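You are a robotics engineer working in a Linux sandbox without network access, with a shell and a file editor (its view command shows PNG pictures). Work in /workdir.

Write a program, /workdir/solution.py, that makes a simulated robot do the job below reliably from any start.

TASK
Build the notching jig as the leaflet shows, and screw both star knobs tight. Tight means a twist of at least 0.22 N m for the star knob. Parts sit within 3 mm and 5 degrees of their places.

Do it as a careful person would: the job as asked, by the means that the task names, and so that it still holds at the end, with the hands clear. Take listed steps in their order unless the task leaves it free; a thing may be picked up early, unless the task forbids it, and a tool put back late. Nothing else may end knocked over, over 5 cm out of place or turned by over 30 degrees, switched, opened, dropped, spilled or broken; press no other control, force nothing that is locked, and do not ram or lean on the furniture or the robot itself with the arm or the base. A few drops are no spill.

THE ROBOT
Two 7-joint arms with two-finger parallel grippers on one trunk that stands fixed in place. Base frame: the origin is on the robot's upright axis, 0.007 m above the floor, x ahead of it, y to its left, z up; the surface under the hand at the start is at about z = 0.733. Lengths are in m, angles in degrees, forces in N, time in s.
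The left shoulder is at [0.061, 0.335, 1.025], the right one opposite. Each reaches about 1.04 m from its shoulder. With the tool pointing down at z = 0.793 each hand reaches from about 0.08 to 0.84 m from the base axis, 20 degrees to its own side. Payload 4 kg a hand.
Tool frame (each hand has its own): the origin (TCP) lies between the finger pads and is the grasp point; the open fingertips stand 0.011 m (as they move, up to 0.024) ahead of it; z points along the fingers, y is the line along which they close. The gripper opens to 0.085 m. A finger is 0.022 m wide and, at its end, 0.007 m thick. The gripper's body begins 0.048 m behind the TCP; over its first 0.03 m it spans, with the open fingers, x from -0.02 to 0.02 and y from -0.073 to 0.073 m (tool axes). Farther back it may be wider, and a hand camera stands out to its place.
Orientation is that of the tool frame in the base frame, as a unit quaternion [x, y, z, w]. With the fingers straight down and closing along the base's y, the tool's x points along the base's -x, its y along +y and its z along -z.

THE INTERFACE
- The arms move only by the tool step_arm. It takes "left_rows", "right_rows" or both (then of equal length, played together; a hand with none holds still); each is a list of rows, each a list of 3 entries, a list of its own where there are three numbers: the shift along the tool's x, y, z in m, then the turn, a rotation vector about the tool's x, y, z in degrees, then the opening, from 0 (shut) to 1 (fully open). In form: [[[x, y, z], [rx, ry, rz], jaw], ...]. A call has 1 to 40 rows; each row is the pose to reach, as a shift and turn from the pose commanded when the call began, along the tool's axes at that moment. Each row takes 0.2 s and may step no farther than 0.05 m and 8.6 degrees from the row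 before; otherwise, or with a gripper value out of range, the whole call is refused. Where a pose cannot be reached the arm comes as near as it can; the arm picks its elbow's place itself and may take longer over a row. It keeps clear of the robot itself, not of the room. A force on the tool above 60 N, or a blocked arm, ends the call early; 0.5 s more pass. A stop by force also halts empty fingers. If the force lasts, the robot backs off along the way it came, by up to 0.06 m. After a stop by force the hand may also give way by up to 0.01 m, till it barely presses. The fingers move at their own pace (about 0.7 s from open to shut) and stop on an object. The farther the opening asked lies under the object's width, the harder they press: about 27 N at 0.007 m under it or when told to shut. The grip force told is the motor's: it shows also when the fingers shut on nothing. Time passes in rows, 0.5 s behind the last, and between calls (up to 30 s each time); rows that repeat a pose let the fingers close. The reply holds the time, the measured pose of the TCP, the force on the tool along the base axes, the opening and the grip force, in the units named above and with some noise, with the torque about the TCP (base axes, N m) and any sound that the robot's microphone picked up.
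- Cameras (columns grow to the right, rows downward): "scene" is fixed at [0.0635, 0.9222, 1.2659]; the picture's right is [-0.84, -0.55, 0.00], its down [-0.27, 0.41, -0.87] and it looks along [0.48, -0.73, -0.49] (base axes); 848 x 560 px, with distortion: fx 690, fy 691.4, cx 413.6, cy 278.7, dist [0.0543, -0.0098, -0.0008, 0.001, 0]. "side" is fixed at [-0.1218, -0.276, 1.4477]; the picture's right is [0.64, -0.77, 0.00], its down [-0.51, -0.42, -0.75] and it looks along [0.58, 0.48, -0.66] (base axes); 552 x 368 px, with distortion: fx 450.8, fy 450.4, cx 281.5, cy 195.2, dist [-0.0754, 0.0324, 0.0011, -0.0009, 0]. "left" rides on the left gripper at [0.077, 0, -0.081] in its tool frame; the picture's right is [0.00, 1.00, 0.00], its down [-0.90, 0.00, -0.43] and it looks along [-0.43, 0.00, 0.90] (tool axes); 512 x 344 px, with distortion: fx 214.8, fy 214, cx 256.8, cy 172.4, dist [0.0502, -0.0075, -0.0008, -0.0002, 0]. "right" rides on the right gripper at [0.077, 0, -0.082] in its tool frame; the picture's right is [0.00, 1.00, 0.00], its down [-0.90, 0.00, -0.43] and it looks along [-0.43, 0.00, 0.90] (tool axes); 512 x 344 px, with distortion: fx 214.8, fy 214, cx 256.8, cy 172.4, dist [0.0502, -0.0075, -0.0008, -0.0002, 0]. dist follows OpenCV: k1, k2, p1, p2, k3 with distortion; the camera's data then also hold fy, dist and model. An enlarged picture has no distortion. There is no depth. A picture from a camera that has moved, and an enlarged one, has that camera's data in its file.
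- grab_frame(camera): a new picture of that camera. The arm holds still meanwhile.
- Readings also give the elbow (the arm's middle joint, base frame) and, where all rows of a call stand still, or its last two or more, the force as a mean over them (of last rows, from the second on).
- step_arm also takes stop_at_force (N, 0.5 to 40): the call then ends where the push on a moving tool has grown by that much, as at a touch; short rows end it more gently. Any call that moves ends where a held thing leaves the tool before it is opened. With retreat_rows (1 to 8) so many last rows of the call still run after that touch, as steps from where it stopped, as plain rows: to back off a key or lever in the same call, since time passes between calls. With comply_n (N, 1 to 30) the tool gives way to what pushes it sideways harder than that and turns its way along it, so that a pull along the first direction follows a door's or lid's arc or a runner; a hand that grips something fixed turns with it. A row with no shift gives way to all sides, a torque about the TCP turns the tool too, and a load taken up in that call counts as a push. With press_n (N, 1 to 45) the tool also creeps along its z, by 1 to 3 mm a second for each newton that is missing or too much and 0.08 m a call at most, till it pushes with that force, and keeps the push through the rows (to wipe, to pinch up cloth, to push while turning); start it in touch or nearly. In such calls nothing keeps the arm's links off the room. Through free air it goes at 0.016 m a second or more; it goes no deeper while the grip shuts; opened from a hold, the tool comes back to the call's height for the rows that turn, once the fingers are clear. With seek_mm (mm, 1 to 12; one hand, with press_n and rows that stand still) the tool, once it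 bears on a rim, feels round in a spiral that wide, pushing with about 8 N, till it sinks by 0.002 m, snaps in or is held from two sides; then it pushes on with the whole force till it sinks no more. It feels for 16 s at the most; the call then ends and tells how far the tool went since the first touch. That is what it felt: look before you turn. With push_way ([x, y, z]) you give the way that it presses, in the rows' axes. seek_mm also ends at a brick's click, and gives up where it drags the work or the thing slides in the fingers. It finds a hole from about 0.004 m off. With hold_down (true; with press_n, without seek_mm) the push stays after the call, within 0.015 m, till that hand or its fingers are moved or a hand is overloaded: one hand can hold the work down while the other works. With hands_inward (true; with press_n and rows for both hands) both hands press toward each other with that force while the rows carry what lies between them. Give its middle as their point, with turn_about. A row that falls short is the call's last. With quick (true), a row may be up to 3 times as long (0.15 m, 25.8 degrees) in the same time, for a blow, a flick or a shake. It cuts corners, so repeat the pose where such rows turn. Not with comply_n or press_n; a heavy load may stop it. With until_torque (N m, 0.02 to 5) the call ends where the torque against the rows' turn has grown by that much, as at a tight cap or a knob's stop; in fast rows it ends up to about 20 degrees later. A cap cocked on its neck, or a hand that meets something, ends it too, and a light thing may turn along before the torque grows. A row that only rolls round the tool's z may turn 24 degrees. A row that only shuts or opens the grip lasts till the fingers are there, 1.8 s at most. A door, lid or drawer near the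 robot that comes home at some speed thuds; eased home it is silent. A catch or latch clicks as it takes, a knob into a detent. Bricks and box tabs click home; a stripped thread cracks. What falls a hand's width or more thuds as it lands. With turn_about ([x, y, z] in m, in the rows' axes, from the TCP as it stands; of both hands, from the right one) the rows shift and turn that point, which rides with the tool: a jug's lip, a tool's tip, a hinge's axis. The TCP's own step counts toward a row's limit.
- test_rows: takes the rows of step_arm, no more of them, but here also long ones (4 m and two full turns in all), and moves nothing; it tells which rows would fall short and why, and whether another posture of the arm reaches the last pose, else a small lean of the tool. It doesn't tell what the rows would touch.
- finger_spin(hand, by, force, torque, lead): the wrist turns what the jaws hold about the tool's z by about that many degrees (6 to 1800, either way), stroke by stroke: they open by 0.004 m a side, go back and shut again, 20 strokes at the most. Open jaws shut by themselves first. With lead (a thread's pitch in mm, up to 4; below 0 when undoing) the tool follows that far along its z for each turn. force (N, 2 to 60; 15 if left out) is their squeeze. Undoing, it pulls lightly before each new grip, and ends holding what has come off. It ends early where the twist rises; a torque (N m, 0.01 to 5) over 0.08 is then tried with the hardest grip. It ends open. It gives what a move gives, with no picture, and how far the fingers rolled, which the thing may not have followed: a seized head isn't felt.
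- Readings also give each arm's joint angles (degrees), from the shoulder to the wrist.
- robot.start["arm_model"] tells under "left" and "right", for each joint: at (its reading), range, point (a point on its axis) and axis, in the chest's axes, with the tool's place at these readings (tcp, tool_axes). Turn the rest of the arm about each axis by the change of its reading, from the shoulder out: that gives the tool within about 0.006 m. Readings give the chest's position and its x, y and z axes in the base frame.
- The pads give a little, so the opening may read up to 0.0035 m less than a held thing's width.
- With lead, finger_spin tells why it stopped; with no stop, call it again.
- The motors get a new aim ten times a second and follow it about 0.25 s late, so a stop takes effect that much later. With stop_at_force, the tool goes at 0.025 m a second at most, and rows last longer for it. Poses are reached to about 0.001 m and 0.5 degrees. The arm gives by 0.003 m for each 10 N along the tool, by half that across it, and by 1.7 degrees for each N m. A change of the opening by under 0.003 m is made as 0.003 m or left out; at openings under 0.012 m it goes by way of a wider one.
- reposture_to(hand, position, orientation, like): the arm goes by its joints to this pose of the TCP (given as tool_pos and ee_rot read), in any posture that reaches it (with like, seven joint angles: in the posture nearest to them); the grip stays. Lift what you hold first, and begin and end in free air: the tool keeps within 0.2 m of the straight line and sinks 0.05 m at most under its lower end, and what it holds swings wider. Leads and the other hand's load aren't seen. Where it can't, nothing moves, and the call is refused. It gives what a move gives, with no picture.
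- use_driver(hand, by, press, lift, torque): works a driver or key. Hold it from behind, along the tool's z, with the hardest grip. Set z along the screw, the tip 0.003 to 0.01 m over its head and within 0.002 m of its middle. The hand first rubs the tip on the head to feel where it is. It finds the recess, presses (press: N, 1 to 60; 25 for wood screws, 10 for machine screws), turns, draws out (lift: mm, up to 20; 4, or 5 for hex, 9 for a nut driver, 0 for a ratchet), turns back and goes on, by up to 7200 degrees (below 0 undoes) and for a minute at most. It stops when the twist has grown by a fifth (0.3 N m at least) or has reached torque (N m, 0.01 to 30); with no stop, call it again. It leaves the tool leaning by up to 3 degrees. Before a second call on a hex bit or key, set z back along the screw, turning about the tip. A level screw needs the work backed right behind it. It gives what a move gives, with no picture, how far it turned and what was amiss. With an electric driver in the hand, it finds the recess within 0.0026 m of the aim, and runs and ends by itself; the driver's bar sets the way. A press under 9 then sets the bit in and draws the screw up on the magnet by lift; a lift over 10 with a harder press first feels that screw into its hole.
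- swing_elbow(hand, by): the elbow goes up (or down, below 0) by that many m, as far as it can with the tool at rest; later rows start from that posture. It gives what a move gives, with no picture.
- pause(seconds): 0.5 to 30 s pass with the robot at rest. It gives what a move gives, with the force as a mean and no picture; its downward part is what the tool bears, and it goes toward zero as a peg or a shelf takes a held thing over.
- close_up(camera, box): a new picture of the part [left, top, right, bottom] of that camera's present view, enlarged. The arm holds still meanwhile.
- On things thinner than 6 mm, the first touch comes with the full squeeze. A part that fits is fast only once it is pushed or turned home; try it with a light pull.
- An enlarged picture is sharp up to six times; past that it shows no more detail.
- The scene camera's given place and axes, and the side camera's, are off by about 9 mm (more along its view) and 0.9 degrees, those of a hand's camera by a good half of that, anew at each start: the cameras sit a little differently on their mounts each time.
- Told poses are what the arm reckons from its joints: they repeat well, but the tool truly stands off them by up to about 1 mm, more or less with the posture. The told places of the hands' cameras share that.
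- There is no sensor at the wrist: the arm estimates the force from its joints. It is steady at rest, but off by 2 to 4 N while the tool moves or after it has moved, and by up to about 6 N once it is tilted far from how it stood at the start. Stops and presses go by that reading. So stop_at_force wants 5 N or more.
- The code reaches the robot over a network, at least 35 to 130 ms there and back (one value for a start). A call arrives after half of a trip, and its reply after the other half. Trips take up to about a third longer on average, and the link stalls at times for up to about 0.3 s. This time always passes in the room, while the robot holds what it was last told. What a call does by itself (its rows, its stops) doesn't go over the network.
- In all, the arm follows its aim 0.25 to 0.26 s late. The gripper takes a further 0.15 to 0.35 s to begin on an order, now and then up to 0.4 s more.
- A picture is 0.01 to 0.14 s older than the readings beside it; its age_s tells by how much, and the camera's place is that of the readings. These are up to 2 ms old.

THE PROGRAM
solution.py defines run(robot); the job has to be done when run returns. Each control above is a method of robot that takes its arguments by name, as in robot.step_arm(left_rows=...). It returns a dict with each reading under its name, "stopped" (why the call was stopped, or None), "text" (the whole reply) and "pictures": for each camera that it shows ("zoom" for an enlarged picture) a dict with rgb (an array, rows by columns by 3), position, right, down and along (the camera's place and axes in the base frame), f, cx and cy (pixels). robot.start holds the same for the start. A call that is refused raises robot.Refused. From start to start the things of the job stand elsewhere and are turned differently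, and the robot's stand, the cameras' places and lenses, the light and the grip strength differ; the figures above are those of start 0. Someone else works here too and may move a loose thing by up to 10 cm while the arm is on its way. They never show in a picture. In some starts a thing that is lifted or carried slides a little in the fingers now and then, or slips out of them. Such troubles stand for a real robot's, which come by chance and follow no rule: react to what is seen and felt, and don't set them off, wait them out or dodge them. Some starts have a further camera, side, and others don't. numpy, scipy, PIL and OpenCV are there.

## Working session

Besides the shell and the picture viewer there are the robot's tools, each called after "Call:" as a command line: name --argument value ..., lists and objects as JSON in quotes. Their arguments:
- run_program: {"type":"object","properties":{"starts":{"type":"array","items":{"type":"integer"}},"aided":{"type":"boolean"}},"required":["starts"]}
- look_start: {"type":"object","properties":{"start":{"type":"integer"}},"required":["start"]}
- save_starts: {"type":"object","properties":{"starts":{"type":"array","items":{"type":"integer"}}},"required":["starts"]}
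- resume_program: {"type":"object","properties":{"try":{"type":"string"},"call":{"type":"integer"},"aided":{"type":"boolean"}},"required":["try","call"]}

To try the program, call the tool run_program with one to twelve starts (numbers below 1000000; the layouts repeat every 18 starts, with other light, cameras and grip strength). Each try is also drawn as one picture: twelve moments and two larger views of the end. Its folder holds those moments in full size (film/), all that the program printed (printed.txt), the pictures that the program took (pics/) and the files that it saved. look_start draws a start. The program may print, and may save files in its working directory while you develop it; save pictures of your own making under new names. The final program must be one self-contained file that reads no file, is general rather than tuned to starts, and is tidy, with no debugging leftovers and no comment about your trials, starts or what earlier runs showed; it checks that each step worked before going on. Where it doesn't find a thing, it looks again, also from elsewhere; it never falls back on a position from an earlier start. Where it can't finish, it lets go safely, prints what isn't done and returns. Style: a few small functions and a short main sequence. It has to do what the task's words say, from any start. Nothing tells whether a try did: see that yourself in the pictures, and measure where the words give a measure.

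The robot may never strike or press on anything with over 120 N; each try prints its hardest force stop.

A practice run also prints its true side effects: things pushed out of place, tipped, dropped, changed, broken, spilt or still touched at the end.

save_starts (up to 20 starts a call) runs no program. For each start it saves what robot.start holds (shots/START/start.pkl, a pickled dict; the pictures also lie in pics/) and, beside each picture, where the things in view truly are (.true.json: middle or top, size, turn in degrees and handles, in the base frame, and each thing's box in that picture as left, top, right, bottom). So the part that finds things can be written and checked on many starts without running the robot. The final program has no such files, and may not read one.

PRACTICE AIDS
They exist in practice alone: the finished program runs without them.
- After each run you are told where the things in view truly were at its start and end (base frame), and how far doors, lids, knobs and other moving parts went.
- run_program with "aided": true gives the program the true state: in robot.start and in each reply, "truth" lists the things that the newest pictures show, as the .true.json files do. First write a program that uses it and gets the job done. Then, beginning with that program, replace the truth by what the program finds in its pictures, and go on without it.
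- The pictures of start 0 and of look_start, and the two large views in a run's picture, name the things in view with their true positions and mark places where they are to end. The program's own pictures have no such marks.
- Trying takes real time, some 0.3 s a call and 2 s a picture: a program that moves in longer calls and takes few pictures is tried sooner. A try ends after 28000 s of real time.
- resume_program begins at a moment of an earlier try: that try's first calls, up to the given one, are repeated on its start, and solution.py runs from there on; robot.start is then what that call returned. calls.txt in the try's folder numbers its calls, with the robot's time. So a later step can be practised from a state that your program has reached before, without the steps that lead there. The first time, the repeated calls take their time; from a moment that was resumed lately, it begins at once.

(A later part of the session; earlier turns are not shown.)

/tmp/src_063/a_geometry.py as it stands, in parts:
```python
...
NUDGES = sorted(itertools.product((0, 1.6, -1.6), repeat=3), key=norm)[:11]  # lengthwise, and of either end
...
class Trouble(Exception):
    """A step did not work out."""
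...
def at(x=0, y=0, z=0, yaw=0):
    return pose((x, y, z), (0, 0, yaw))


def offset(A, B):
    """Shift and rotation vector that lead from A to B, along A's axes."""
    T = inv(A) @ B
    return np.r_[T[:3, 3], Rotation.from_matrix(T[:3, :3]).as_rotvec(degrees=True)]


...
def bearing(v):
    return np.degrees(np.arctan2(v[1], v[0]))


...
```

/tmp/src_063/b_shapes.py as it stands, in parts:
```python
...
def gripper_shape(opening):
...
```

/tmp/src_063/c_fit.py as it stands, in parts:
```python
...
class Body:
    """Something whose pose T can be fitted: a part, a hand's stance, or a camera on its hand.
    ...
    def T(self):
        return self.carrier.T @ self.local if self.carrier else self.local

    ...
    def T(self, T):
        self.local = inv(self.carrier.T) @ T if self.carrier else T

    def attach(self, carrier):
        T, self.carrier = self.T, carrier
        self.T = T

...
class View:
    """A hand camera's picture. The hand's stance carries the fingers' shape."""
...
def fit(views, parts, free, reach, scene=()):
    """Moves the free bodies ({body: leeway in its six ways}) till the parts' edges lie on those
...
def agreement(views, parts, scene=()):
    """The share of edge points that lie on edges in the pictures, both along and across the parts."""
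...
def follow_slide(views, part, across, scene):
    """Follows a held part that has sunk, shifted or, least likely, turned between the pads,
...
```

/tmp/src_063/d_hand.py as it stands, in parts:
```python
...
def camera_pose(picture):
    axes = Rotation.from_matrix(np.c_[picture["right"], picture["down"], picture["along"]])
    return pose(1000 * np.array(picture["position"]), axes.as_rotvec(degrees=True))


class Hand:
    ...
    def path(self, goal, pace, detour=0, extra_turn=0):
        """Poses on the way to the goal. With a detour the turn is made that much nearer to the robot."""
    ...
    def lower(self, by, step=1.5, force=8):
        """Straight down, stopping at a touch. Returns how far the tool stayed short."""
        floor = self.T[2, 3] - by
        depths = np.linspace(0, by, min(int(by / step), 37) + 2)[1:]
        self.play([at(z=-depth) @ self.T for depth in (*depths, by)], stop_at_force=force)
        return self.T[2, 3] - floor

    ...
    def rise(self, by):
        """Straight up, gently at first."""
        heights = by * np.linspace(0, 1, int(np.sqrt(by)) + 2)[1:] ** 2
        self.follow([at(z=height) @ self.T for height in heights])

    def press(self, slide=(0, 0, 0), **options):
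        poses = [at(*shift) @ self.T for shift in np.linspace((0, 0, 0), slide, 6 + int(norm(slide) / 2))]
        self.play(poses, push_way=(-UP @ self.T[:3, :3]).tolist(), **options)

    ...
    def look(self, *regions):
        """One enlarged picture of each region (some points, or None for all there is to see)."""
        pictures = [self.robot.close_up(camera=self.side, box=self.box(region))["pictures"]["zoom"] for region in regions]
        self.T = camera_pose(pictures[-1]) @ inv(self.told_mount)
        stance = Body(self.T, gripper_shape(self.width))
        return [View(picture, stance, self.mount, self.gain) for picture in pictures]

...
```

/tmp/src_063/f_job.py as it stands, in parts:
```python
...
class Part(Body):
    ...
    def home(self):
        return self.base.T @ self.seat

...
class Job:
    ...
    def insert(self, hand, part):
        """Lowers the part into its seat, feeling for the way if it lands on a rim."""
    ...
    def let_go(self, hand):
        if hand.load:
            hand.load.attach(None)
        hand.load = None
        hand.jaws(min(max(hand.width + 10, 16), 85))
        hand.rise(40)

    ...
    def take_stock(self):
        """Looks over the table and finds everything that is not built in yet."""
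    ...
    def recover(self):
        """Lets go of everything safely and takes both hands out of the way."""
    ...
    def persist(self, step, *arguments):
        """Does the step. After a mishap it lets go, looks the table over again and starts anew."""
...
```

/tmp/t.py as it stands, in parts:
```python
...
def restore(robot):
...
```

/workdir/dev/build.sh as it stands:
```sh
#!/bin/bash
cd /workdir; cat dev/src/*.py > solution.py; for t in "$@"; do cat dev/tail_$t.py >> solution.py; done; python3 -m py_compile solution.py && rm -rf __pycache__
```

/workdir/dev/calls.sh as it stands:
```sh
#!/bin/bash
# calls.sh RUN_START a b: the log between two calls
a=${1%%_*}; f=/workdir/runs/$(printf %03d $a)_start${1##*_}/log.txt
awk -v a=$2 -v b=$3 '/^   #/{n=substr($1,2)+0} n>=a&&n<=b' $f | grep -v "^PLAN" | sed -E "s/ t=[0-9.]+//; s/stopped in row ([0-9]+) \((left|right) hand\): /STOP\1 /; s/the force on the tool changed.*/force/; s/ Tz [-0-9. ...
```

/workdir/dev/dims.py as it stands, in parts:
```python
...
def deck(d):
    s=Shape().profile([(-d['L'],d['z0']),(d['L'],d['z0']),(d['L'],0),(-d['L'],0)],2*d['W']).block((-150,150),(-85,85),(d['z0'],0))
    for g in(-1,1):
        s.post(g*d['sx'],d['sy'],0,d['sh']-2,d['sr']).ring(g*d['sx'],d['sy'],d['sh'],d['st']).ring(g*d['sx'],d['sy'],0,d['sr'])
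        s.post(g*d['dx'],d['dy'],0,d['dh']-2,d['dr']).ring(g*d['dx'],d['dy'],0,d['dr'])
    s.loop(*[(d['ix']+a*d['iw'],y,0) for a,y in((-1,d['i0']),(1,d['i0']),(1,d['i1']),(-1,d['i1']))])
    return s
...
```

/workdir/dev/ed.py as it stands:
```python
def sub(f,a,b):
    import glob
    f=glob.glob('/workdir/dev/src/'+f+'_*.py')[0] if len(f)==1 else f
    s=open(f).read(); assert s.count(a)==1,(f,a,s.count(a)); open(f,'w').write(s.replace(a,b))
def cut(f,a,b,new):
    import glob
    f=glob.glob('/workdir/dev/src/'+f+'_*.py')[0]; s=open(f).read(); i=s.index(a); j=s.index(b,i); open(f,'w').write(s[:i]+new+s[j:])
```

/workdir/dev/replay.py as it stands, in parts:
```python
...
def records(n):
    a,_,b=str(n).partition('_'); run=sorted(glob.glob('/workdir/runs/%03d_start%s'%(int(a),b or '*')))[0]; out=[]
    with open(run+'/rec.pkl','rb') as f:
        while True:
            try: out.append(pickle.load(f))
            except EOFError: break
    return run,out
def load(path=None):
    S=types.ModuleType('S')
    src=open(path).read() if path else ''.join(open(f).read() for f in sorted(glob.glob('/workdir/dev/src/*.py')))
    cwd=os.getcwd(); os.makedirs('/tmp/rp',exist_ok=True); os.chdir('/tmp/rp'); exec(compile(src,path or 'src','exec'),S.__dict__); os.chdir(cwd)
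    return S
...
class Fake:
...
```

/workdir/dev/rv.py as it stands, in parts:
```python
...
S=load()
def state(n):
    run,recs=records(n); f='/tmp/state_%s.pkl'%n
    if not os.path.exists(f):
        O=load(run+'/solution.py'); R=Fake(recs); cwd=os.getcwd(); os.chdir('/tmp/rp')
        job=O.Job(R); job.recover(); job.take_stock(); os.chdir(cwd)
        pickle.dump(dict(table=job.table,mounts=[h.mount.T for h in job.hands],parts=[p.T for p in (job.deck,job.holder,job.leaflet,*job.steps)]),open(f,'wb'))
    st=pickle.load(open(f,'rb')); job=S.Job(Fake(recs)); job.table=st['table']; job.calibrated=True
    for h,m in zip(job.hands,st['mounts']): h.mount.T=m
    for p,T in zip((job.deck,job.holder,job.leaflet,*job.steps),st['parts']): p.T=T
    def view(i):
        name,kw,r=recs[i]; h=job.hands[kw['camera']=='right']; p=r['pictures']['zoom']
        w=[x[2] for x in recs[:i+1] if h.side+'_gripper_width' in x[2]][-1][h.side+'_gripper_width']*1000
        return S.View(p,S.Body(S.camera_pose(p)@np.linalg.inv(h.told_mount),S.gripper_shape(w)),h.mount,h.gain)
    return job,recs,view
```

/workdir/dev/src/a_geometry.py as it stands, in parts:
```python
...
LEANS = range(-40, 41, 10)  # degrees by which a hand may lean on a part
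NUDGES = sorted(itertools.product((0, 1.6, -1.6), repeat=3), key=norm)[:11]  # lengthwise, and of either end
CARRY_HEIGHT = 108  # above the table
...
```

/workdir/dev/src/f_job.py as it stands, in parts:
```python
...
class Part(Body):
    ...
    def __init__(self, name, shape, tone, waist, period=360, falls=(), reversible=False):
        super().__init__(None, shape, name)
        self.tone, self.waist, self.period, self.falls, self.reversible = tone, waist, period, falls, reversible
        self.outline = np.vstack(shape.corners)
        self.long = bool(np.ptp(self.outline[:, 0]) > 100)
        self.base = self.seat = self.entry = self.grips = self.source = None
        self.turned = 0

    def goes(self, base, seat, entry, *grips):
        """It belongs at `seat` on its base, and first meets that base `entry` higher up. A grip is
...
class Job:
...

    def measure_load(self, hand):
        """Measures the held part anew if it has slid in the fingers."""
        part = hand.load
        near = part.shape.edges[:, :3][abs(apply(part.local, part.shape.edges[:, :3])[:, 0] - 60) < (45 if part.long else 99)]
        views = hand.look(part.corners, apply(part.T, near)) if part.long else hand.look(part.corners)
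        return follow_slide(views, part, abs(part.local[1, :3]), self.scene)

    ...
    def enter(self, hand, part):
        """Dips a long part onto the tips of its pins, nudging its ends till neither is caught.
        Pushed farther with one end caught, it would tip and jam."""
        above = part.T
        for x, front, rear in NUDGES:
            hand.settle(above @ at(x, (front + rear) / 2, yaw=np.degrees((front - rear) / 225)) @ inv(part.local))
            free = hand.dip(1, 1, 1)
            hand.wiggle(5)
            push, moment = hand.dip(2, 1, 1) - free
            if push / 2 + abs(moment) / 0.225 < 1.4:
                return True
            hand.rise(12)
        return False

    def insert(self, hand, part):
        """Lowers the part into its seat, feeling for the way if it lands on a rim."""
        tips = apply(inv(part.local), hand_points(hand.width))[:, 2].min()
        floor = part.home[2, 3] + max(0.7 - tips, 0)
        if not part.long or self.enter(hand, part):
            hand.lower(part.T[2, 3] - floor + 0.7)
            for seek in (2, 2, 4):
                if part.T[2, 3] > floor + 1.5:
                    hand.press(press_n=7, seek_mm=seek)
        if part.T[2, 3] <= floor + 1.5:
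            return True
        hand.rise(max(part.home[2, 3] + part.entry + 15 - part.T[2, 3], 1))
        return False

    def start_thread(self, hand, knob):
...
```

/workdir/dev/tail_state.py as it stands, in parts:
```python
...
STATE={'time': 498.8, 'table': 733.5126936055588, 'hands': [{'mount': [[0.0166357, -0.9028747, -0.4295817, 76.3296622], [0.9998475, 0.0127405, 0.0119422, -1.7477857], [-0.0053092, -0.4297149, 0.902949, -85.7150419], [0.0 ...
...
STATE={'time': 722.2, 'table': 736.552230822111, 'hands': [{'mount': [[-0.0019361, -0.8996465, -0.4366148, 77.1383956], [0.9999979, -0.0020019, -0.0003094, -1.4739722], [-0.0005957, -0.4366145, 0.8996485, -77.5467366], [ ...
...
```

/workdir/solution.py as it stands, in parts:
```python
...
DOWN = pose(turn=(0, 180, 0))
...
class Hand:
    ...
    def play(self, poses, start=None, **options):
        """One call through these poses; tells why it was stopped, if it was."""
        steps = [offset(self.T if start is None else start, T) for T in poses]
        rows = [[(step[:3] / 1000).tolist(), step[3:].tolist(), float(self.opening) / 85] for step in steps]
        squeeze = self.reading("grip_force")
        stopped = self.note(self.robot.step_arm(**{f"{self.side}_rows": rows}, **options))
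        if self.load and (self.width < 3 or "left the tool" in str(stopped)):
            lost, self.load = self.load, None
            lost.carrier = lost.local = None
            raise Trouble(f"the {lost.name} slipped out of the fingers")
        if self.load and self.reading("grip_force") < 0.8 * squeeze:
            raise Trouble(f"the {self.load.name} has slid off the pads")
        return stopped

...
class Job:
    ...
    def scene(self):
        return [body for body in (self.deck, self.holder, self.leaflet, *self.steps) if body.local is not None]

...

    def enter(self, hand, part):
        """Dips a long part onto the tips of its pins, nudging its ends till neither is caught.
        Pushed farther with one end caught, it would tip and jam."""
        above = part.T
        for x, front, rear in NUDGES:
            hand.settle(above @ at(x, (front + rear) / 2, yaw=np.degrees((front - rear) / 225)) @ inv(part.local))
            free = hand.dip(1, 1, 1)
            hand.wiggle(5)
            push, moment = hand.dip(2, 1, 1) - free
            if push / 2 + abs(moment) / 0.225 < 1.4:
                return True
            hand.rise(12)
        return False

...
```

View /workdir/pics/a.png

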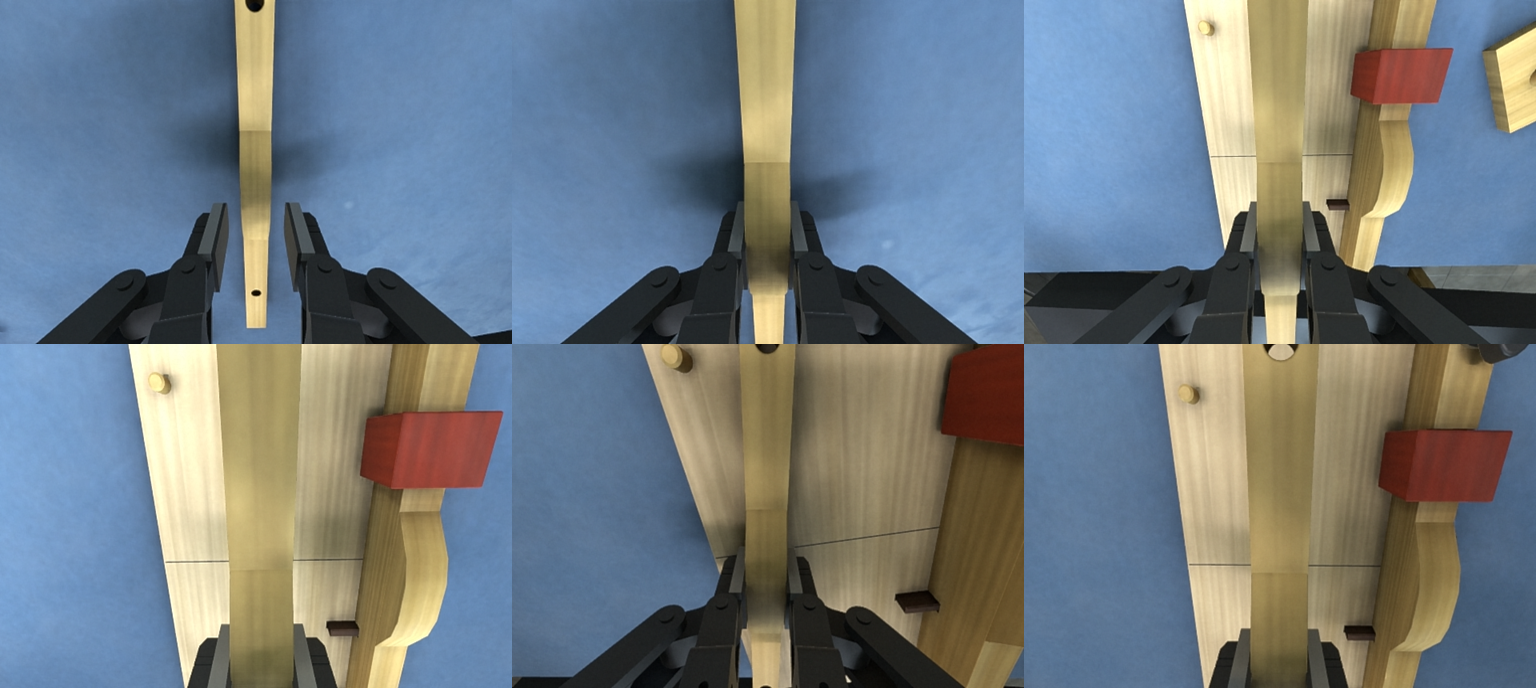

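```bash
cd /workdir; cat > /tmp/f.py <<'E'
import sys; sys.path.insert(0,'/workdir/dev')
from rv import *
import json
from PIL import Image
job,recs,_=state('64_98'); h=job.hands[0]; d='/workdir/runs/063_start98/pics/'
def V(n,w):
    j=json.load(open(d+f'{n}_zoom.json')); j['rgb']=np.array(Image.open(d+f'{n}_zoom.png').convert('RGB'))
    return S.View(j,S.Body(S.camera_pose(j)@np.linalg.inv(h.told_mount),S.gripper_shape(w)),h.mount,h.gain)
for p in job.steps[:-1]: p.T=p.home; p.attach(p.base)
b=job.bridge
for n,r in ((541,4),(543,2)): print(S.fit([V(n,30)],[b],{b:b.leeway},r,job.scene),b.T[:3,3])
v=V(548,17); ac=np.array([0,1,0.])
print(S.fit([v],[b],{b:np.minimum(b.leeway,np.r_[0.01+2*ac,5.05-5*ac])},2,job.scene),b.T[:3,3])
h.T=v.stance.T; b.attach(h); g=b.local.copy()
for ns in ((552,553),(554,555),(557,558)):
    vs=[V(n,17) for n in ns]; h.T=vs[-1].stance.T
    if ns[0]!=554:
        print('still',S.agreement(vs,[b],job.scene)); q=S.follow_slide(vs,b,abs(b.local[1,:3]),job.scene); print(ns,q,S.offset(g,b.local))
    if ns[0]!=552:
        print('deck',S.fit(vs,[job.deck],{job.deck:job.deck.leeway},6,job.scene),job.deck.T[:3,3],S.bearing(job.deck.T[:,0]))
        print(' rel',S.offset(b.home@S.at(yaw=180*(b.home[0,0]*b.T[0,0]<0)),h.T@g))
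E
python3 /tmp/f.py; sed -n '511,652p' runs/063_start98/calls.txt | awk '{if(p)printf "%.1f ",$2-p; p=$2}'
```

```text
0.9515392170778774 [503.34 453.09 730.24]
0.880888232648245 [503.44 453.13 730.23]
0.9366988547678273 [503.57 453.72 730.23]
still 0.7665144298069081
(552, 553) 0.9165144298069081 [ 0. -0.  0.  0. -0.  0.]
deck 0.9743210645784255 [427.78 104.53 730.56] -174.0967871199394
 rel [-1.42 49.24 87.26  0.31  0.18 -0.28]
still 0.6834614891465804
(557, 558) 0.8334614891465805 [ 0. -0.  0.  0. -0.  0.]
deck 0.9819282886308623 [427.63 105.   730.56] -174.14406640839684
 rel [ 1.   -0.21 19.   -0.15  0.06  0.28]
1.1 1.2 1.1 1.2 1.1 1.2 1.1 1.2 3.7 1.6 1.3 1.2 1.1 1.8 1.1 1.1 1.2 1.1 1.2 3.9 1.5 1.4 1.1 1.2 1.7 1.2 1.1 1.2 1.1 3.7 1.6 1.3 1.2 1.1 1.8 1.1 1.2 1.1 1.2 1.1 1.2 1.1 1.2 1.1 1.1 1.2 3.7 1.6 1.3 1.2 1.1 1.8 1.1 1.2 1.1 1.2 1.1 1.2 1.1 1.1 1.2 3.7 1.6 1.3 1.2 1.1 1.8 1.1 1.2 1.1 1.2 1.1 1.2 3.7 1.5 1.4 1.1 1.2 1.7 1.2 1.1 1.2 1.1 3.8 1.5 1.3 1.2 1.2 1.7 1.1 1.2 1.1 1.2 3.7 1.6 1.3 1.2 1.1 1.8 1.1 1.2 1.2 1.1 1.2 1.1 1.2 3.7 1.6 1.3 1.2 1.1 1.8 1.1 1.1 1.2 1.1 1.2 3.7 1.6 1.3 1.2 1.1 1.8 1.1 1.2 1.1 1.2 1.1 3.7 1.6 1.4 1.1 1.1 1.8 16.7 16.8 16.7 2.0 2.4 0.0 0.1 
```

```bash
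cd /workdir; cat >> /tmp/f.py <<'E'
print('grip',S.offset(S.DOWN@S.at(yaw=180*(g[0,0]>0)),g))
for ns in ((552,553),(554,555),(557,558)):
    vs=[V(n,17) for n in ns]; h.T=vs[-1].stance.T
    for lee in ((0.01,2,0.01,5,0.05,5),(3,2,3,5,5,5)):
        b.local=g.copy(); q=S.fit(vs,[b],{b:lee},2,job.scene); print(ns,round(q,2),S.offset(g,b.local))
E
python3 /tmp/f.py | tail -7; cat > /tmp/g.py <<'E'
import glob,re,collections
# wiggles (3.6-4.0 s) inside long runs of step_arm, and seeks
out=[]
for d in sorted(glob.glob('/workdir/runs/0[4-6]*_start*')):
    try: L=[l.split() for l in open(d+'/calls.txt')]
    except: continue
    if len(L)<450 or 'def enter' not in open(d+'/solution.py').read(): continue
    t=[float(l[1]) for l in L]; n=[l[3] for l in L]; dt=[0]+[b-a for a,b in zip(t,t[1:])]
    groups=[];cur=[0,0]
    for i in range(3,len(L)-4):
        if n[i]!='step_arm':
            if cur[0]: groups.append('%d%s'%(cur[0],'s'*cur[1]))
            cur=[0,0]
        elif 3.55<dt[i]<4.1 and all(dt[j]<1.5 and n[j]=='step_arm' for j in (i-1,i-2,i-3)) and all(dt[j]<1.9 and n[j]=='step_arm' for j in (i+1,i+2,i+3,i+4)): cur[0]+=1
        elif cur[0] and dt[i]>9: cur[1]+=1
    out.append((d[14:].replace('_start','_'),groups))
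print(len(out),collections.Counter(g for _,gs in out for g in gs))
print([(d,g) for d,g in out if any(x not in('1','2','1s','2s') for x in g)])
E
python3 /tmp/g.py
```

```text
grip [  0.49  -0.29 -30.75  -0.13  -0.02   0.29]
(552, 553) 0.76 [ 0.    0.11  0.    0.07  0.   -0.1 ]
(552, 553) 0.85 [ 0.46  0.09  0.16  0.05 -0.36 -0.1 ]
(554, 555) 0.66 [ 0.    0.09 -0.   -0.08  0.01 -0.13]
(554, 555) 0.77 [ 0.57  0.04  0.   -0.2  -0.41 -0.11]
(557, 558) 0.63 [-0.   -1.35  0.06 -2.52  0.01 -0.13]
(557, 558) 0.74 [-0.6  -1.26  1.32 -2.67  0.34 -0.15]
77 Counter({'1': 102, '2': 16, '11': 1, '2s': 1, '11sss': 1, '1sss': 1})
[('058_79', ['1', '11', '1']), ('063_98', ['1', '11sss', '1sss', '1'])]
```

```bash
cd /workdir; cat >> /tmp/g.py <<'E'
tails=collections.Counter(); odd=[]
for d,_ in out:
    L=[l.split() for l in open('/workdir/runs/'+d.replace('_','_start')+'/calls.txt')]
    t=[float(l[1]) for l in L]; n=[l[3] for l in L]; dt=[0]+[b-a for a,b in zip(t,t[1:])]; last=None
    for i in range(3,len(L)-4):
        if n[i]!='step_arm':
            if last: 
                tails[i-last-1]+=1
                if i-last-1!=7: odd.append((d,last,[round(x,1) for x in dt[last+5:i]]))
            last=None
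        elif 3.55<dt[i]<4.1 and all(dt[j]<1.5 and n[j]=='step_arm' for j in (i-1,i-2,i-3)) and all(dt[j]<1.9 and n[j]=='step_arm' for j in (i+1,i+2,i+3,i+4)): last=i
print(tails); [print(o) for o in odd[:20]]
E
python3 /tmp/g.py | tail -n +3; grep -h "DIP" runs/0[3-6]*/log.txt | awk '{v=$2/2+($3<0?-$3:$3)/0.225; printf "%.1f\n",v}' | sort -n | uniq -c | awk '{printf "%s:%s ",$2,$1}'
```

```text
Counter({7: 119, 10: 2, 8: 1})
('063_105', 127, [2.2, 23.4, 2.4, 2.4])
('063_98', 639, [1.8, 16.7, 16.8, 16.7, 2.0, 2.4])
('063_98', 701, [1.6, 17.2, 16.7, 16.7, 2.2, 1.6])
-0.8:1 -0.7:1 -0.6:1 -0.5:2 -0.4:1 -0.3:5 -0.1:5 -0.0:5 0.0:3 0.1:9 0.2:6 0.3:11 0.4:9 0.5:10 0.6:7 0.7:10 0.8:15 0.9:11 1.0:6 1.1:5 1.2:3 1.3:5 1.4:4 1.5:8 1.6:5 1.7:2 1.9:3 2.0:4 2.1:2 2.2:2 2.3:2 2.4:1 2.5:1 2.7:1 2.8:3 3.0:3 3.1:1 3.2:3 3.3:3 3.4:6 3.5:1 3.6:2 3.7:2 3.8:4 3.9:3 4.0:1 4.1:2 4.2:7 4.3:4 4.5:3 4.6:5 4.7:3 4.8:2 4.9:1 5.0:4 5.2:2 5.3:3 5.4:3 5.5:1 5.6:2 5.7:3 5.9:1 6.0:1 6.4:1 6.5:1 6.6:1 6.7:1 6.8:1 6.9:1 7.0:1 7.3:1 7.4:2 8.0:1 
```

```bash
cd /workdir; cat > /tmp/e.py <<'E'
import sys; sys.path.insert(0,'/workdir/dev')
from ed import *
sub('a','''NUDGES = sorted(itertools.product((0, 1.6, -1.6), repeat=3), key=norm)[:11]  # lengthwise, and of either end''',
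'''NUDGES = (0, 0, 1.6), (0, 1.6, 0), (1.6, 0, 0)  # each: lengthwise, of the front end and of the rear end''')
sub('f','''        self.turned = 0

''','''        self.turned, self.nudges = 0, itertools.cycle(NUDGES)

''')
sub('f','''        """Dips a long part onto the tips of its pins, nudging its ends till neither is caught.
        Pushed farther with one end caught, it would tip and jam."""''','''        """Dips a long part onto the tips of its pins, with a nudge either way if an end is caught.
        Pushed farther with one end caught, it would tip and jam."""''')
sub('f','''in NUDGES:''','''in np.outer((0, 1, -1), next(part.nudges)):''')
sub('f','''        """Lowers the part into its seat, feeling for the way if it lands on a rim."""''','''        """Lowers the part into its seat, feeling for the way if it lands on a rim.
        A long part feels on only while it sinks, for it drags the deck round."""''')
sub('f','''                if part.T[2, 3] > floor + 1.5:
                    hand.press(press_n=7, seek_mm=seek)
''','''                height = part.T[2, 3]
                if height > floor + 1.5:
                    hand.press(press_n=7, seek_mm=seek)
                if part.long and part.T[2, 3] > height - 2:
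                    break
''')
E
python3 /tmp/e.py && cat dev/tail_miss.py | cut -c1-200 | head -20
```

```text
# ======== development tail: aims long parts badly on the first two presentations
_pr = Job.present
def _present(self, hand, part):
    _pr(self, hand, part)
    part.n = getattr(part, 'n', 0) + 1
    if part.long and part.n <= 1:
        rng = np.random.default_rng(int(hand.T[0, 3] * 1000)); half = 125 if part is self.fence else 100
        end, miss = rng.choice((-half, half)), rng.choice((-1, 1)) * rng.uniform(1.5, 4)
        print('MISS', part.name, end, round(miss, 1), end='; ')
        hand.move(part.T @ at(-end) @ at(yaw=np.degrees(miss / 2 / end)) @ at(end) @ inv(part.local))
Job.present = _present
def _run(robot):
    job = Job(robot); job.recover()
    for part in (job.fence, job.bridge): job.persist(job.mount, part)
    job.recover()
```

```bash
cd /workdir; sed -i 's/rng.uniform(1.5, 4)/rng.uniform(3, 4.5)/' dev/tail_miss.py; dev/build.sh log miss && echo built
```

```text
built
```

Call:
run_program --starts '[98,79]' --aided true

```text
start 98: the program ran to its end; ended at 427 s after 232 calls; force stops 0; side effects: none; picture: runs/065_start98/film.png
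truly, at the start (base frame, m): jig deck middle [0.425, 0.105, 0.768], turned -174.0 degrees; low bridge middle [0.502, 0.452, 0.75], turned -12.0 degrees; dark index block middle [0.375, -0.027, 0.74], turned 69.0 degrees; notched fence middle [0.485, 0.278, 0.762], turned -9.0 degrees; stop block middle [0.393, -0.237, 0.755], turned 125.0 degrees; washer middle [0.511, -0.084, 0.757], turned -53.0 degrees; washer middle [0.544, -0.127, 0.757], turned -53.0 degrees; star knob middle [0.393, -0.126, 0.744], turned 143.0 degrees; star knob middle [0.556, -0.255, 0.744], turned -62.0 degrees; washer holder middle [0.543, -0.126, 0.746], turned -53.0 degrees; leaflet middle [0.828, 0.201, 0.864], turned -85.0 degrees
truly, at the end (base frame, m): jig deck middle [0.423, 0.102, 0.768], turned -175.0 degrees; low bridge middle [0.417, 0.172, 0.77], turned 5.0 degrees; dark index block middle [0.375, -0.027, 0.74], turned 69.0 degrees; notched fence middle [0.428, 0.044, 0.782], turned -175.0 degrees; stop block middle [0.393, -0.237, 0.755], turned 125.0 degrees; washer middle [0.511, -0.084, 0.757], turned -53.0 degrees; washer middle [0.544, -0.127, 0.757], turned -53.0 degrees; star knob middle [0.393, -0.126, 0.744], turned 143.0 degrees; star knob middle [0.556, -0.255, 0.744], turned -62.0 degrees; dark wedge middle [0.326, 0.582, 0.775], turned -84.0 degrees; dark wedge middle [0.32, 0.641, 0.775], turned -84.0 degrees; wedge holder middle [0.323, 0.611, 0.746], turned -84.0 degrees
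SLID fence 5; MISS fence 125 3.4; 2.6 2.1 1.6 0.7 MISS bridge 100 3.9; 4.7 3.3 6.5 0.2

start 79: the program ran to its end; ended at 832 s after 401 calls; force stops 0; side effects: none; picture: runs/065_start79/film.png
truly, at the start (base frame, m): jig deck middle [0.389, 0.217, 0.767], turned 180.0 degrees; low bridge middle [0.383, 0.526, 0.75], turned -160.0 degrees; dark index block middle [0.343, -0.044, 0.74], turned -169.0 degrees; notched fence middle [0.433, 0.363, 0.762], turned 10.0 degrees; stop block middle [0.317, -0.163, 0.755], turned -123.0 degrees; washer middle [0.563, 0.028, 0.756], turned -113.0 degrees; washer middle [0.543, -0.021, 0.756], turned -113.0 degrees; star knob middle [0.288, -0.03, 0.743], turned -163.0 degrees; star knob middle [0.409, 0.031, 0.743], turned -88.0 degrees; washer holder middle [0.543, -0.02, 0.745], turned -113.0 degrees; leaflet middle [0.767, 0.123, 0.863], turned -86.0 degrees
truly, at the end (base frame, m): jig deck middle [0.395, 0.433, 0.767], turned -174.0 degrees; low bridge middle [0.388, 0.502, 0.77], turned -174.0 degrees; dark index block middle [0.343, -0.044, 0.74], turned -169.0 degrees; notched fence middle [0.401, 0.375, 0.782], turned -174.0 degrees; stop block middle [0.317, -0.163, 0.755], turned -123.0 degrees; washer middle [0.563, 0.028, 0.756], turned -113.0 degrees; washer middle [0.543, -0.021, 0.756], turned -113.0 degrees; star knob middle [0.288, -0.03, 0.743], turned -163.0 degrees; star knob middle [0.409, 0.031, 0.743], turned -88.0 degrees; dark wedge middle [0.328, 0.656, 0.775], turned -91.0 degrees; dark wedge middle [0.328, 0.716, 0.775], turned -91.0 degrees; wedge holder middle [0.328, 0.686, 0.746], turned -91.0 degrees
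MISS fence 125 -4.2; 1.4 @ 91 Trouble: the fence does not sit in its place
0.2 SLID bridge 4; MISS bridge -100 4.0; 3.2 2.9 3.3 SLID bridge 3; @ 221 Trouble: the deck is not where it was expected
@ 305 Trouble: the bridge was not found
0.5
```

```bash
cd /workdir; dev/calls.sh 65_79 172 234 150 | sed -E 's/ q \[.*\]//; s/ step l//' | grep -v "3r \[" | head -60; cat dev/pc.py | head -20
```

```text
INSERT [left, bridge] call 172
 #176 16r [-0.49 -0.11 4.58] [-0. 0. 0.] -> [387.3 279.2 799.5] F [-1.2, 0.5, 2.2] w 18.0 25.1 
 #177 5r [1.38 0.11 0.34] [-0. 0. 0.] -> [387.6 278.6 799.1] F [-3.4, -1.4, 3.2] w 18.0 24.9 
 #178 4r [0.35 -0. 1.97] [-0. -0. 0.] -> [387.5 278.7 798.6] F [-4.5, -1.5, 6.1] w 18.0 25.0 
 DIP 5.7 0.08
 #181 6r [-2.11 0.01 -11.81] [0. -0. 0.] -> [387.8 278.9 806.1] F [-1.1, -1.1, -0.2] w 18.0 24.8 
 #195 16r [-0.49 -0.09 4.58] [0. -0. 0.] -> [387.4 278.7 799.2] F [0.5, 0.3, 0.0] w 18.0 24.7 
 #196 5r [1.38 0.1 0.34] [0. -0. 0.] -> [387.4 277.9 797.7] F [-1.4, 0.2, -1.1] w 18.0 24.9 
 #197 4r [0.35 0. 1.97] [0. 0. 0.] -> [387.5 278. 796.4] F [-0.3, 0.8, 1.6] w 18.0 24.5 
 DIP 4.6 -0.12
 #200 6r [-2.08 -0.03 -11.82] [-0. 0. 0.] -> [387.5 278.4 804.7] F [-1.5, -1.1, -3.5] w 18.0 25.0 
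 #210 16r [-0.49 -0.15 4.58] [0. 0. -0.] -> [386.7 279.9 799.6] F [0.8, 0.4, -3.8] w 18.0 25.0 
 #211 5r [1.38 0.11 0.34] [0. 0. -0.] -> [387.9 279.5 798.9] F [-1.0, -0.6, -3.2] w 18.0 25.4 
 #212 4r [0.36 -0.02 1.97] [0. 0. -0.] -> [387.8 279.5 797.] F [1.2, -0.7, -1.2] w 18.0 25.0 
 DIP 4.8 -0.2
 #215 6r [-2.16 0.09 -11.8] [-0. -0. 0.] -> [387.3 279.9 807.5] F [-0.6, -1.5, -6.0] w 18.0 24.3 
 #216 5r [-1.54 0.03 -8.41] [-0. 0. -0.] -> [387.4 279.9 816.1] F [0.1, 0.9, -6.9] w 18.4 24.7 
PRESENT [left, bridge] call 216
 #217 5r [-9.87 47.85 -58.13] [0.1 0.3 -0.8] -> [392.9 232.9 875.1] F [0.1, -0.4, -6.4] w 18.4 24.8 
 held bridge 0.45
 SLID bridge [-0.48 0.03 -0.21 -0.19 2.89 -0.2]
 fit [deck] 2 r6 q=0.02 [1.25 -1.95 0. 0. 0. -0.45] @ [391.55 213.16 730.27] -174.38
TROUBLE the deck is not where it was expected 221
RECOVER [] call 221
 #222 4r [-0.17 -0. -0.98] [0. -0. 0.] -> [393.6 232.8 876.1] F [-0.2, 0.1, -5.7] w 18.7 24.4 
SET_DOWN [left] call 222
 #223 12r [24.11 -293.62 -3.49] [-2.8 -2.7 -13.7] -> [386.1 527.4 875.4] F [-2.6, 0.3, -7.0] w 19.1 24.9 
 held bridge 0.45
 SLID bridge [-0.22 -0.08 -0.2 -0.45 1.07 0.51]
 #226 5r [17.8 -0.31 75.97] [-0.2 -1.3 0.5] -> [387.7 527.8 799.] F [1.5, 1.7, 3.0] w 18.0 25.0 
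 #227 12r [8.2 -0.89 31.47] [0. -0. 0.] {stop_at_force: 8} -> [387.4 528. 787.5] F [-0.8, 0.8, -0.6] w 18.0 24.6
 #229 9r [-9.99 0.45 -38.73] [0. -0. 0.] -> [386.6 527.1 827.2] F [0.4, -0.3, 0.6] w 28.4 0.0 
 #230 8r [-8.79 0.31 -33.86] [-0. -0. 0.] -> [386.3 526.9 862.5] F [-0.5, 0.9, 0.3] w 28.4 0.1 
 #232 9r [-9.65 0.35 -38.82] [-0. 0. 0.] -> [386.6 527.1 902.3] F [-1.6, -0.1, -1.0] w 38.5 0.1 
 #233 4r [-0.24 0.01 -0.97] [-0. 0. 0.] -> [386.4 527.1 903.4] F [-0.4, -0.6, -1.2] w 38.5 0.0 
 #234 8r [-98.16 7.89 -136.9] [-0.8 14. -10.3] -> [329.9 499.9 1060.2] F [-1.0, 1.1, -0.2] w 38.5 0.0 
TAKE_STOCK [] call 234
SURVEY [] call 234
# pc.py RUN_START call... : pictures of these calls -> pics/a.png
import sys,pickle,glob
from PIL import Image,ImageDraw
a,_,b=sys.argv[1].partition('_'); run=sorted(glob.glob('runs/%03d_start%s'%(int(a),b or '*')))[0]
f=open(run+'/rec.pkl','rb'); want=[int(x) for x in sys.argv[2:]]; ims={}
n=0
try:
    while n<=max(want):
        r=pickle.load(f)
        if n in want:
            p=r[2].get('pictures',{})
            for k in p: ims[n]=Image.fromarray(p[k]['rgb'])
        n+=1
except EOFError: pass
w,h,cols=512,346,3
im=Image.new('RGB',(w*cols,h*((len(ims)+cols-1)//cols)))
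for i,(n,a) in enumerate(ims.items()):
    a=a.resize((w,int(a.size[1]*w/a.size[0])),Image.LANCZOS); ImageDraw.Draw(a).text((3,3),str(n),fill='yellow'); im.paste(a,((i%cols)*w,(i//cols)*h))
im.save('pics/a.png')
```

```bash
cd /workdir; cat dev/states.sh | cut -c1-300; python3 dev/pc.py 65_79 169 218 224
```

```text
#!/bin/bash
# states.sh RUN:CALL... -> dev/tail_state.py, choosing the state by the resumed tool position
cd /workdir; echo "from numpy import array; STATES=[]" > /tmp/multi.py
for a in "$@"; do python3 dev/state.py ${a%%:*} ${a##*:} > /dev/null || echo "failed $a"; grep "^STATE=" dev/tail_state.py >> /tmp/multi.py; echo "STATES.append(STATE)" >> /tmp/multi.py; done
sed -n '/^def restore/,$p' dev/tail_state.py | sed "1a\    STATE = min(STATES, key=lambda s: abs(s['time'] - robot.start['time']))" >> /tmp/multi.py; (echo; cat /tmp/multi.py) > dev/tail_state.py
```

View /workdir/pics/a.png

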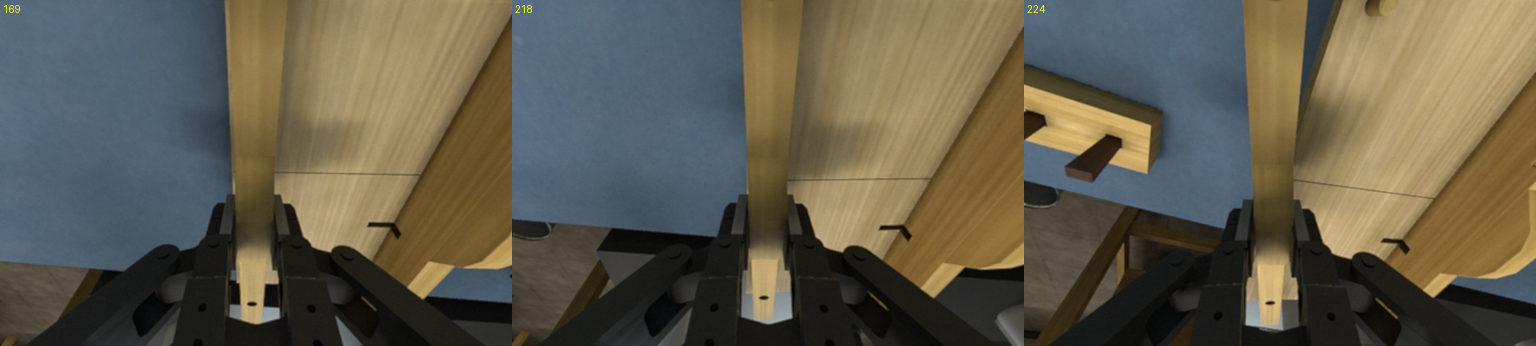

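```bash
cd /workdir; dev/states.sh 65_79:214; grep -c "^STATE=" dev/tail_state.py; sed -n '/^def restore/,$p' dev/tail_state.py | cut -c1-120
```

```text
1
def restore(robot):
    STATE = min(STATES, key=lambda s: abs(s['time'] - robot.start['time']))
    robot.start.setdefault('arm_model', STATE['model'])
    robot.start['pictures'] = {s: dict(h['lens'], rgb=np.zeros((344, 512, 3), np.uint8)) for s, h in zip(('left', 'right
    job = Job(Spy(robot)); job.table = STATE['table']; A = lambda T: None if T is None else np.array(T)
    every = [job.deck, job.holder, job.leaflet, *job.steps, *job.hands, None]
    for h, s in zip(job.hands, STATE['hands']): h.mount.T, h.told_mount, h.opening, h.load = A(s['mount']), A(s['told'])
    for b, s in zip(every, STATE['parts']): b.local, b.carrier, b.seat, b.source = A(s[0]), every[s[1]], A(s[2]), A(s[3]
    return job
```

```bash
cd /workdir; cat > /tmp/e.py <<'E'
import sys; sys.path.insert(0,'/workdir/dev')
from ed import *
sub('f','''        hand.rise(max(part.home[2, 3] + part.entry + 15 - part.T[2, 3], 1))
        return False
''','''        self.lift_off(hand, part)
        return False

    def lift_off(self, hand, part):
        """Raises a part that did not go home. A long one that takes the deck along is lowered and let go."""
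        lift = max(part.home[2, 3] + part.entry + 15 - part.T[2, 3], 1)
        hand.rise(lift)
        if part.long and fit(hand.look(None), [self.deck], {self.deck: self.deck.leeway}, 4, self.scene) < 0.55:
            hand.lower(lift)
            self.let_go(hand)
            raise Trouble(f"the deck has moved with the {part.name}")
''')
E
python3 /tmp/e.py; cat > dev/tail_r.py <<'E'

def run(robot):
    job = restore(robot); job.calibrated = True
    try: job.lift_off(job.hands[0], job.bridge); print('not noticed'); return
    except Trouble as e: print(e)
    job.recover(); job.take_stock()
    with suppress(Trouble): job.persist(job.mount, job.bridge); print('OK')
ATTEMPTS = 4
E
dev/build.sh log state r && echo built
```

```text
built
```

Call:
resume_program --try "065_start79" --call 214

```text
start 79: the program ran to its end; ended at 456 s after 2 calls; force stops 0; side effects: index bridge is still touched; index fence does not stay where it was left; picture: runs/066_start79/film.png
truly, at the start (base frame, m): jig deck middle [0.389, 0.217, 0.767], turned 180.0 degrees; low bridge middle [0.383, 0.526, 0.75], turned -160.0 degrees; dark index block middle [0.343, -0.044, 0.74], turned -169.0 degrees; notched fence middle [0.433, 0.363, 0.762], turned 10.0 degrees; stop block middle [0.317, -0.163, 0.755], turned -123.0 degrees; washer middle [0.563, 0.028, 0.756], turned -113.0 degrees; washer middle [0.543, -0.021, 0.756], turned -113.0 degrees; star knob middle [0.288, -0.03, 0.743], turned -163.0 degrees; star knob middle [0.409, 0.031, 0.743], turned -88.0 degrees; washer holder middle [0.543, -0.02, 0.745], turned -113.0 degrees; leaflet middle [0.767, 0.123, 0.863], turned -86.0 degrees
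truly, at the end (base frame, m): jig deck middle [0.394, 0.211, 0.781], turned -174.0 degrees; low bridge middle [0.386, 0.28, 0.799], turned -175.0 degrees; dark index block middle [0.343, -0.044, 0.74], turned -169.0 degrees; notched fence middle [0.4, 0.153, 0.79], turned -174.0 degrees; stop block middle [0.317, -0.163, 0.755], turned -123.0 degrees; washer middle [0.563, 0.028, 0.756], turned -113.0 degrees; washer middle [0.543, -0.021, 0.756], turned -113.0 degrees; star knob middle [0.288, -0.03, 0.743], turned -163.0 degrees; star knob middle [0.409, 0.031, 0.743], turned -88.0 degrees; washer holder middle [0.543, -0.02, 0.745], turned -113.0 degrees; dark wedge middle [0.328, 0.656, 0.775], turned -91.0 degrees; leaflet middle [0.767, 0.123, 0.863], turned -86.0 degrees; wedge holder middle [0.328, 0.686, 0.746], turned -91.0 degrees; dark wedge middle [0.328, 0.716, 0.775], turned -91.0 degrees
not noticed
```

```bash
cd /workdir; grep fit runs/066_start79/log.txt; cat > /tmp/f.py <<'E'
import sys; sys.path.insert(0,'/workdir/dev')
from rv import *
import replay
# deck measured from the wide picture taken just over the pins, in recorded runs
for n in ('65_98','64_98','65_79'):
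    run,recs=records(n); O=load(run+'/solution.py'); R=Fake(recs[:620]); os.chdir('/tmp/rp'); fs=O.follow_slide; O.print=lambda *a,**k:None
    def g(views,part,across,scene):
        q=fs(views,part,across,scene); deck=scene[0]
        if part.long and 0<O.offset(part.home,part.T)[2]<part.entry+20:
            T=deck.T; out=[]
            for r in (1.5,4):
                s=O._fit(views[:1],[deck],{deck:deck.leeway},r,scene); out+=[round(s,2),O.offset(T,deck.T)[[0,1,5]]]; deck.T=T
            print(n,R.i,part.name,*out)
        return q
    O.follow_slide=g
    try: O.run(R)
    except Done: pass
E
python3 /tmp/f.py
```

```text
  fit ['deck'] 1 r4 q=0.66 0.0s [ 9.18 -4.14  0.   -0.   -0.    0.01] @ [383.44 214.5  730.26] -173.92
65_98 74 fence 0.96 [ 0.39  0.24 -0.06] 0.96 [ 0.36  0.23 -0.05]
65_98 115 fence 0.92 [ 0.37  0.42 -0.03] 0.95 [ 0.35  0.42 -0.03]
65_98 157 bridge 0.93 [-0.02 -0.36 -0.02] 0.93 [-0.02 -0.36 -0.03]
65_98 206 bridge 0.94 [ 0.35 -0.59 -0.03] 0.87 [ 0.06 -0.61 -0.06]
64_98 95 fence 0.96 [ 0.23  0.14 -0.06] 0.96 [ 0.24  0.14 -0.07]
64_98 522 bridge 0.91 [ 0.12 -0.61 -0.06] 0.92 [ 0.1  -0.61 -0.05]
65_79 71 fence 0.93 [ 0.45  0.3  -0.11] 0.95 [ 0.43  0.3  -0.11]
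65_79 130 fence 0.86 [-0.52 -0.12 -0.01] 0.83 [-0.41 -0.13 -0.02]
65_79 170 bridge 0.96 [ 0.07 -0.62 -0.05] 0.92 [ 0.87 -0.63 -0.04]
65_79 383 bridge 0.96 [-0.1  -0.45 -0.02] 0.95 [ 0.48 -0.45 -0.01]
```

```bash
cd /workdir; cat > /tmp/e.py <<'E'
import sys; sys.path.insert(0,'/workdir/dev')
from ed import *
sub('f','''        lift = max(part.home[2, 3] + part.entry + 15 - part.T[2, 3], 1)
        hand.rise(lift)
        if part.long and fit(hand.look(None), [self.deck], {self.deck: self.deck.leeway}, 4, self.scene) < 0.55:
''','''        lift = max(part.home[2, 3] + part.entry + 15 - part.T[2, 3], 1)
        hand.rise(lift)
        if part.long and self.deck_has_moved(hand):
''')
sub('f','''    def measure_load(self, hand):''','''    def deck_has_moved(self, hand):
        deck, before = self.deck, self.deck.T
        share = fit(hand.look(None), [deck], {deck: deck.leeway}, 4, self.scene)
        return share < 0.55 or norm(offset(before, deck.T)[:3]) > 5

    def measure_load(self, hand):''')
E
python3 /tmp/e.py; dev/build.sh log state r && echo built
```

```text
built
```

Call:
resume_program --try "065_start79" --call 214

```text
start 79: the program ran to its end; ended at 524 s after 31 calls; force stops 0; side effects: none; picture: runs/067_start79/film.png
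truly, at the start (base frame, m): jig deck middle [0.389, 0.217, 0.767], turned 180.0 degrees; low bridge middle [0.383, 0.526, 0.75], turned -160.0 degrees; dark index block middle [0.343, -0.044, 0.74], turned -169.0 degrees; notched fence middle [0.433, 0.363, 0.762], turned 10.0 degrees; stop block middle [0.317, -0.163, 0.755], turned -123.0 degrees; washer middle [0.563, 0.028, 0.756], turned -113.0 degrees; washer middle [0.543, -0.021, 0.756], turned -113.0 degrees; star knob middle [0.288, -0.03, 0.743], turned -163.0 degrees; star knob middle [0.409, 0.031, 0.743], turned -88.0 degrees; washer holder middle [0.543, -0.02, 0.745], turned -113.0 degrees; leaflet middle [0.767, 0.123, 0.863], turned -86.0 degrees
truly, at the end (base frame, m): jig deck middle [0.392, 0.21, 0.767], turned -175.0 degrees; low bridge middle [0.386, 0.279, 0.77], turned -175.0 degrees; dark index block middle [0.343, -0.044, 0.74], turned -169.0 degrees; notched fence middle [0.397, 0.152, 0.782], turned -175.0 degrees; stop block middle [0.317, -0.163, 0.755], turned -123.0 degrees; washer middle [0.563, 0.028, 0.756], turned -113.0 degrees; washer middle [0.543, -0.021, 0.756], turned -113.0 degrees; star knob middle [0.288, -0.03, 0.743], turned -163.0 degrees; star knob middle [0.409, 0.031, 0.743], turned -88.0 degrees; dark wedge middle [0.328, 0.656, 0.775], turned -91.0 degrees; dark wedge middle [0.328, 0.716, 0.775], turned -91.0 degrees; wedge holder middle [0.328, 0.686, 0.746], turned -91.0 degrees
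the deck has moved with the bridge
OK
```

```bash
cd /workdir; dev/build.sh log miss && echo built
```

```text
built
```

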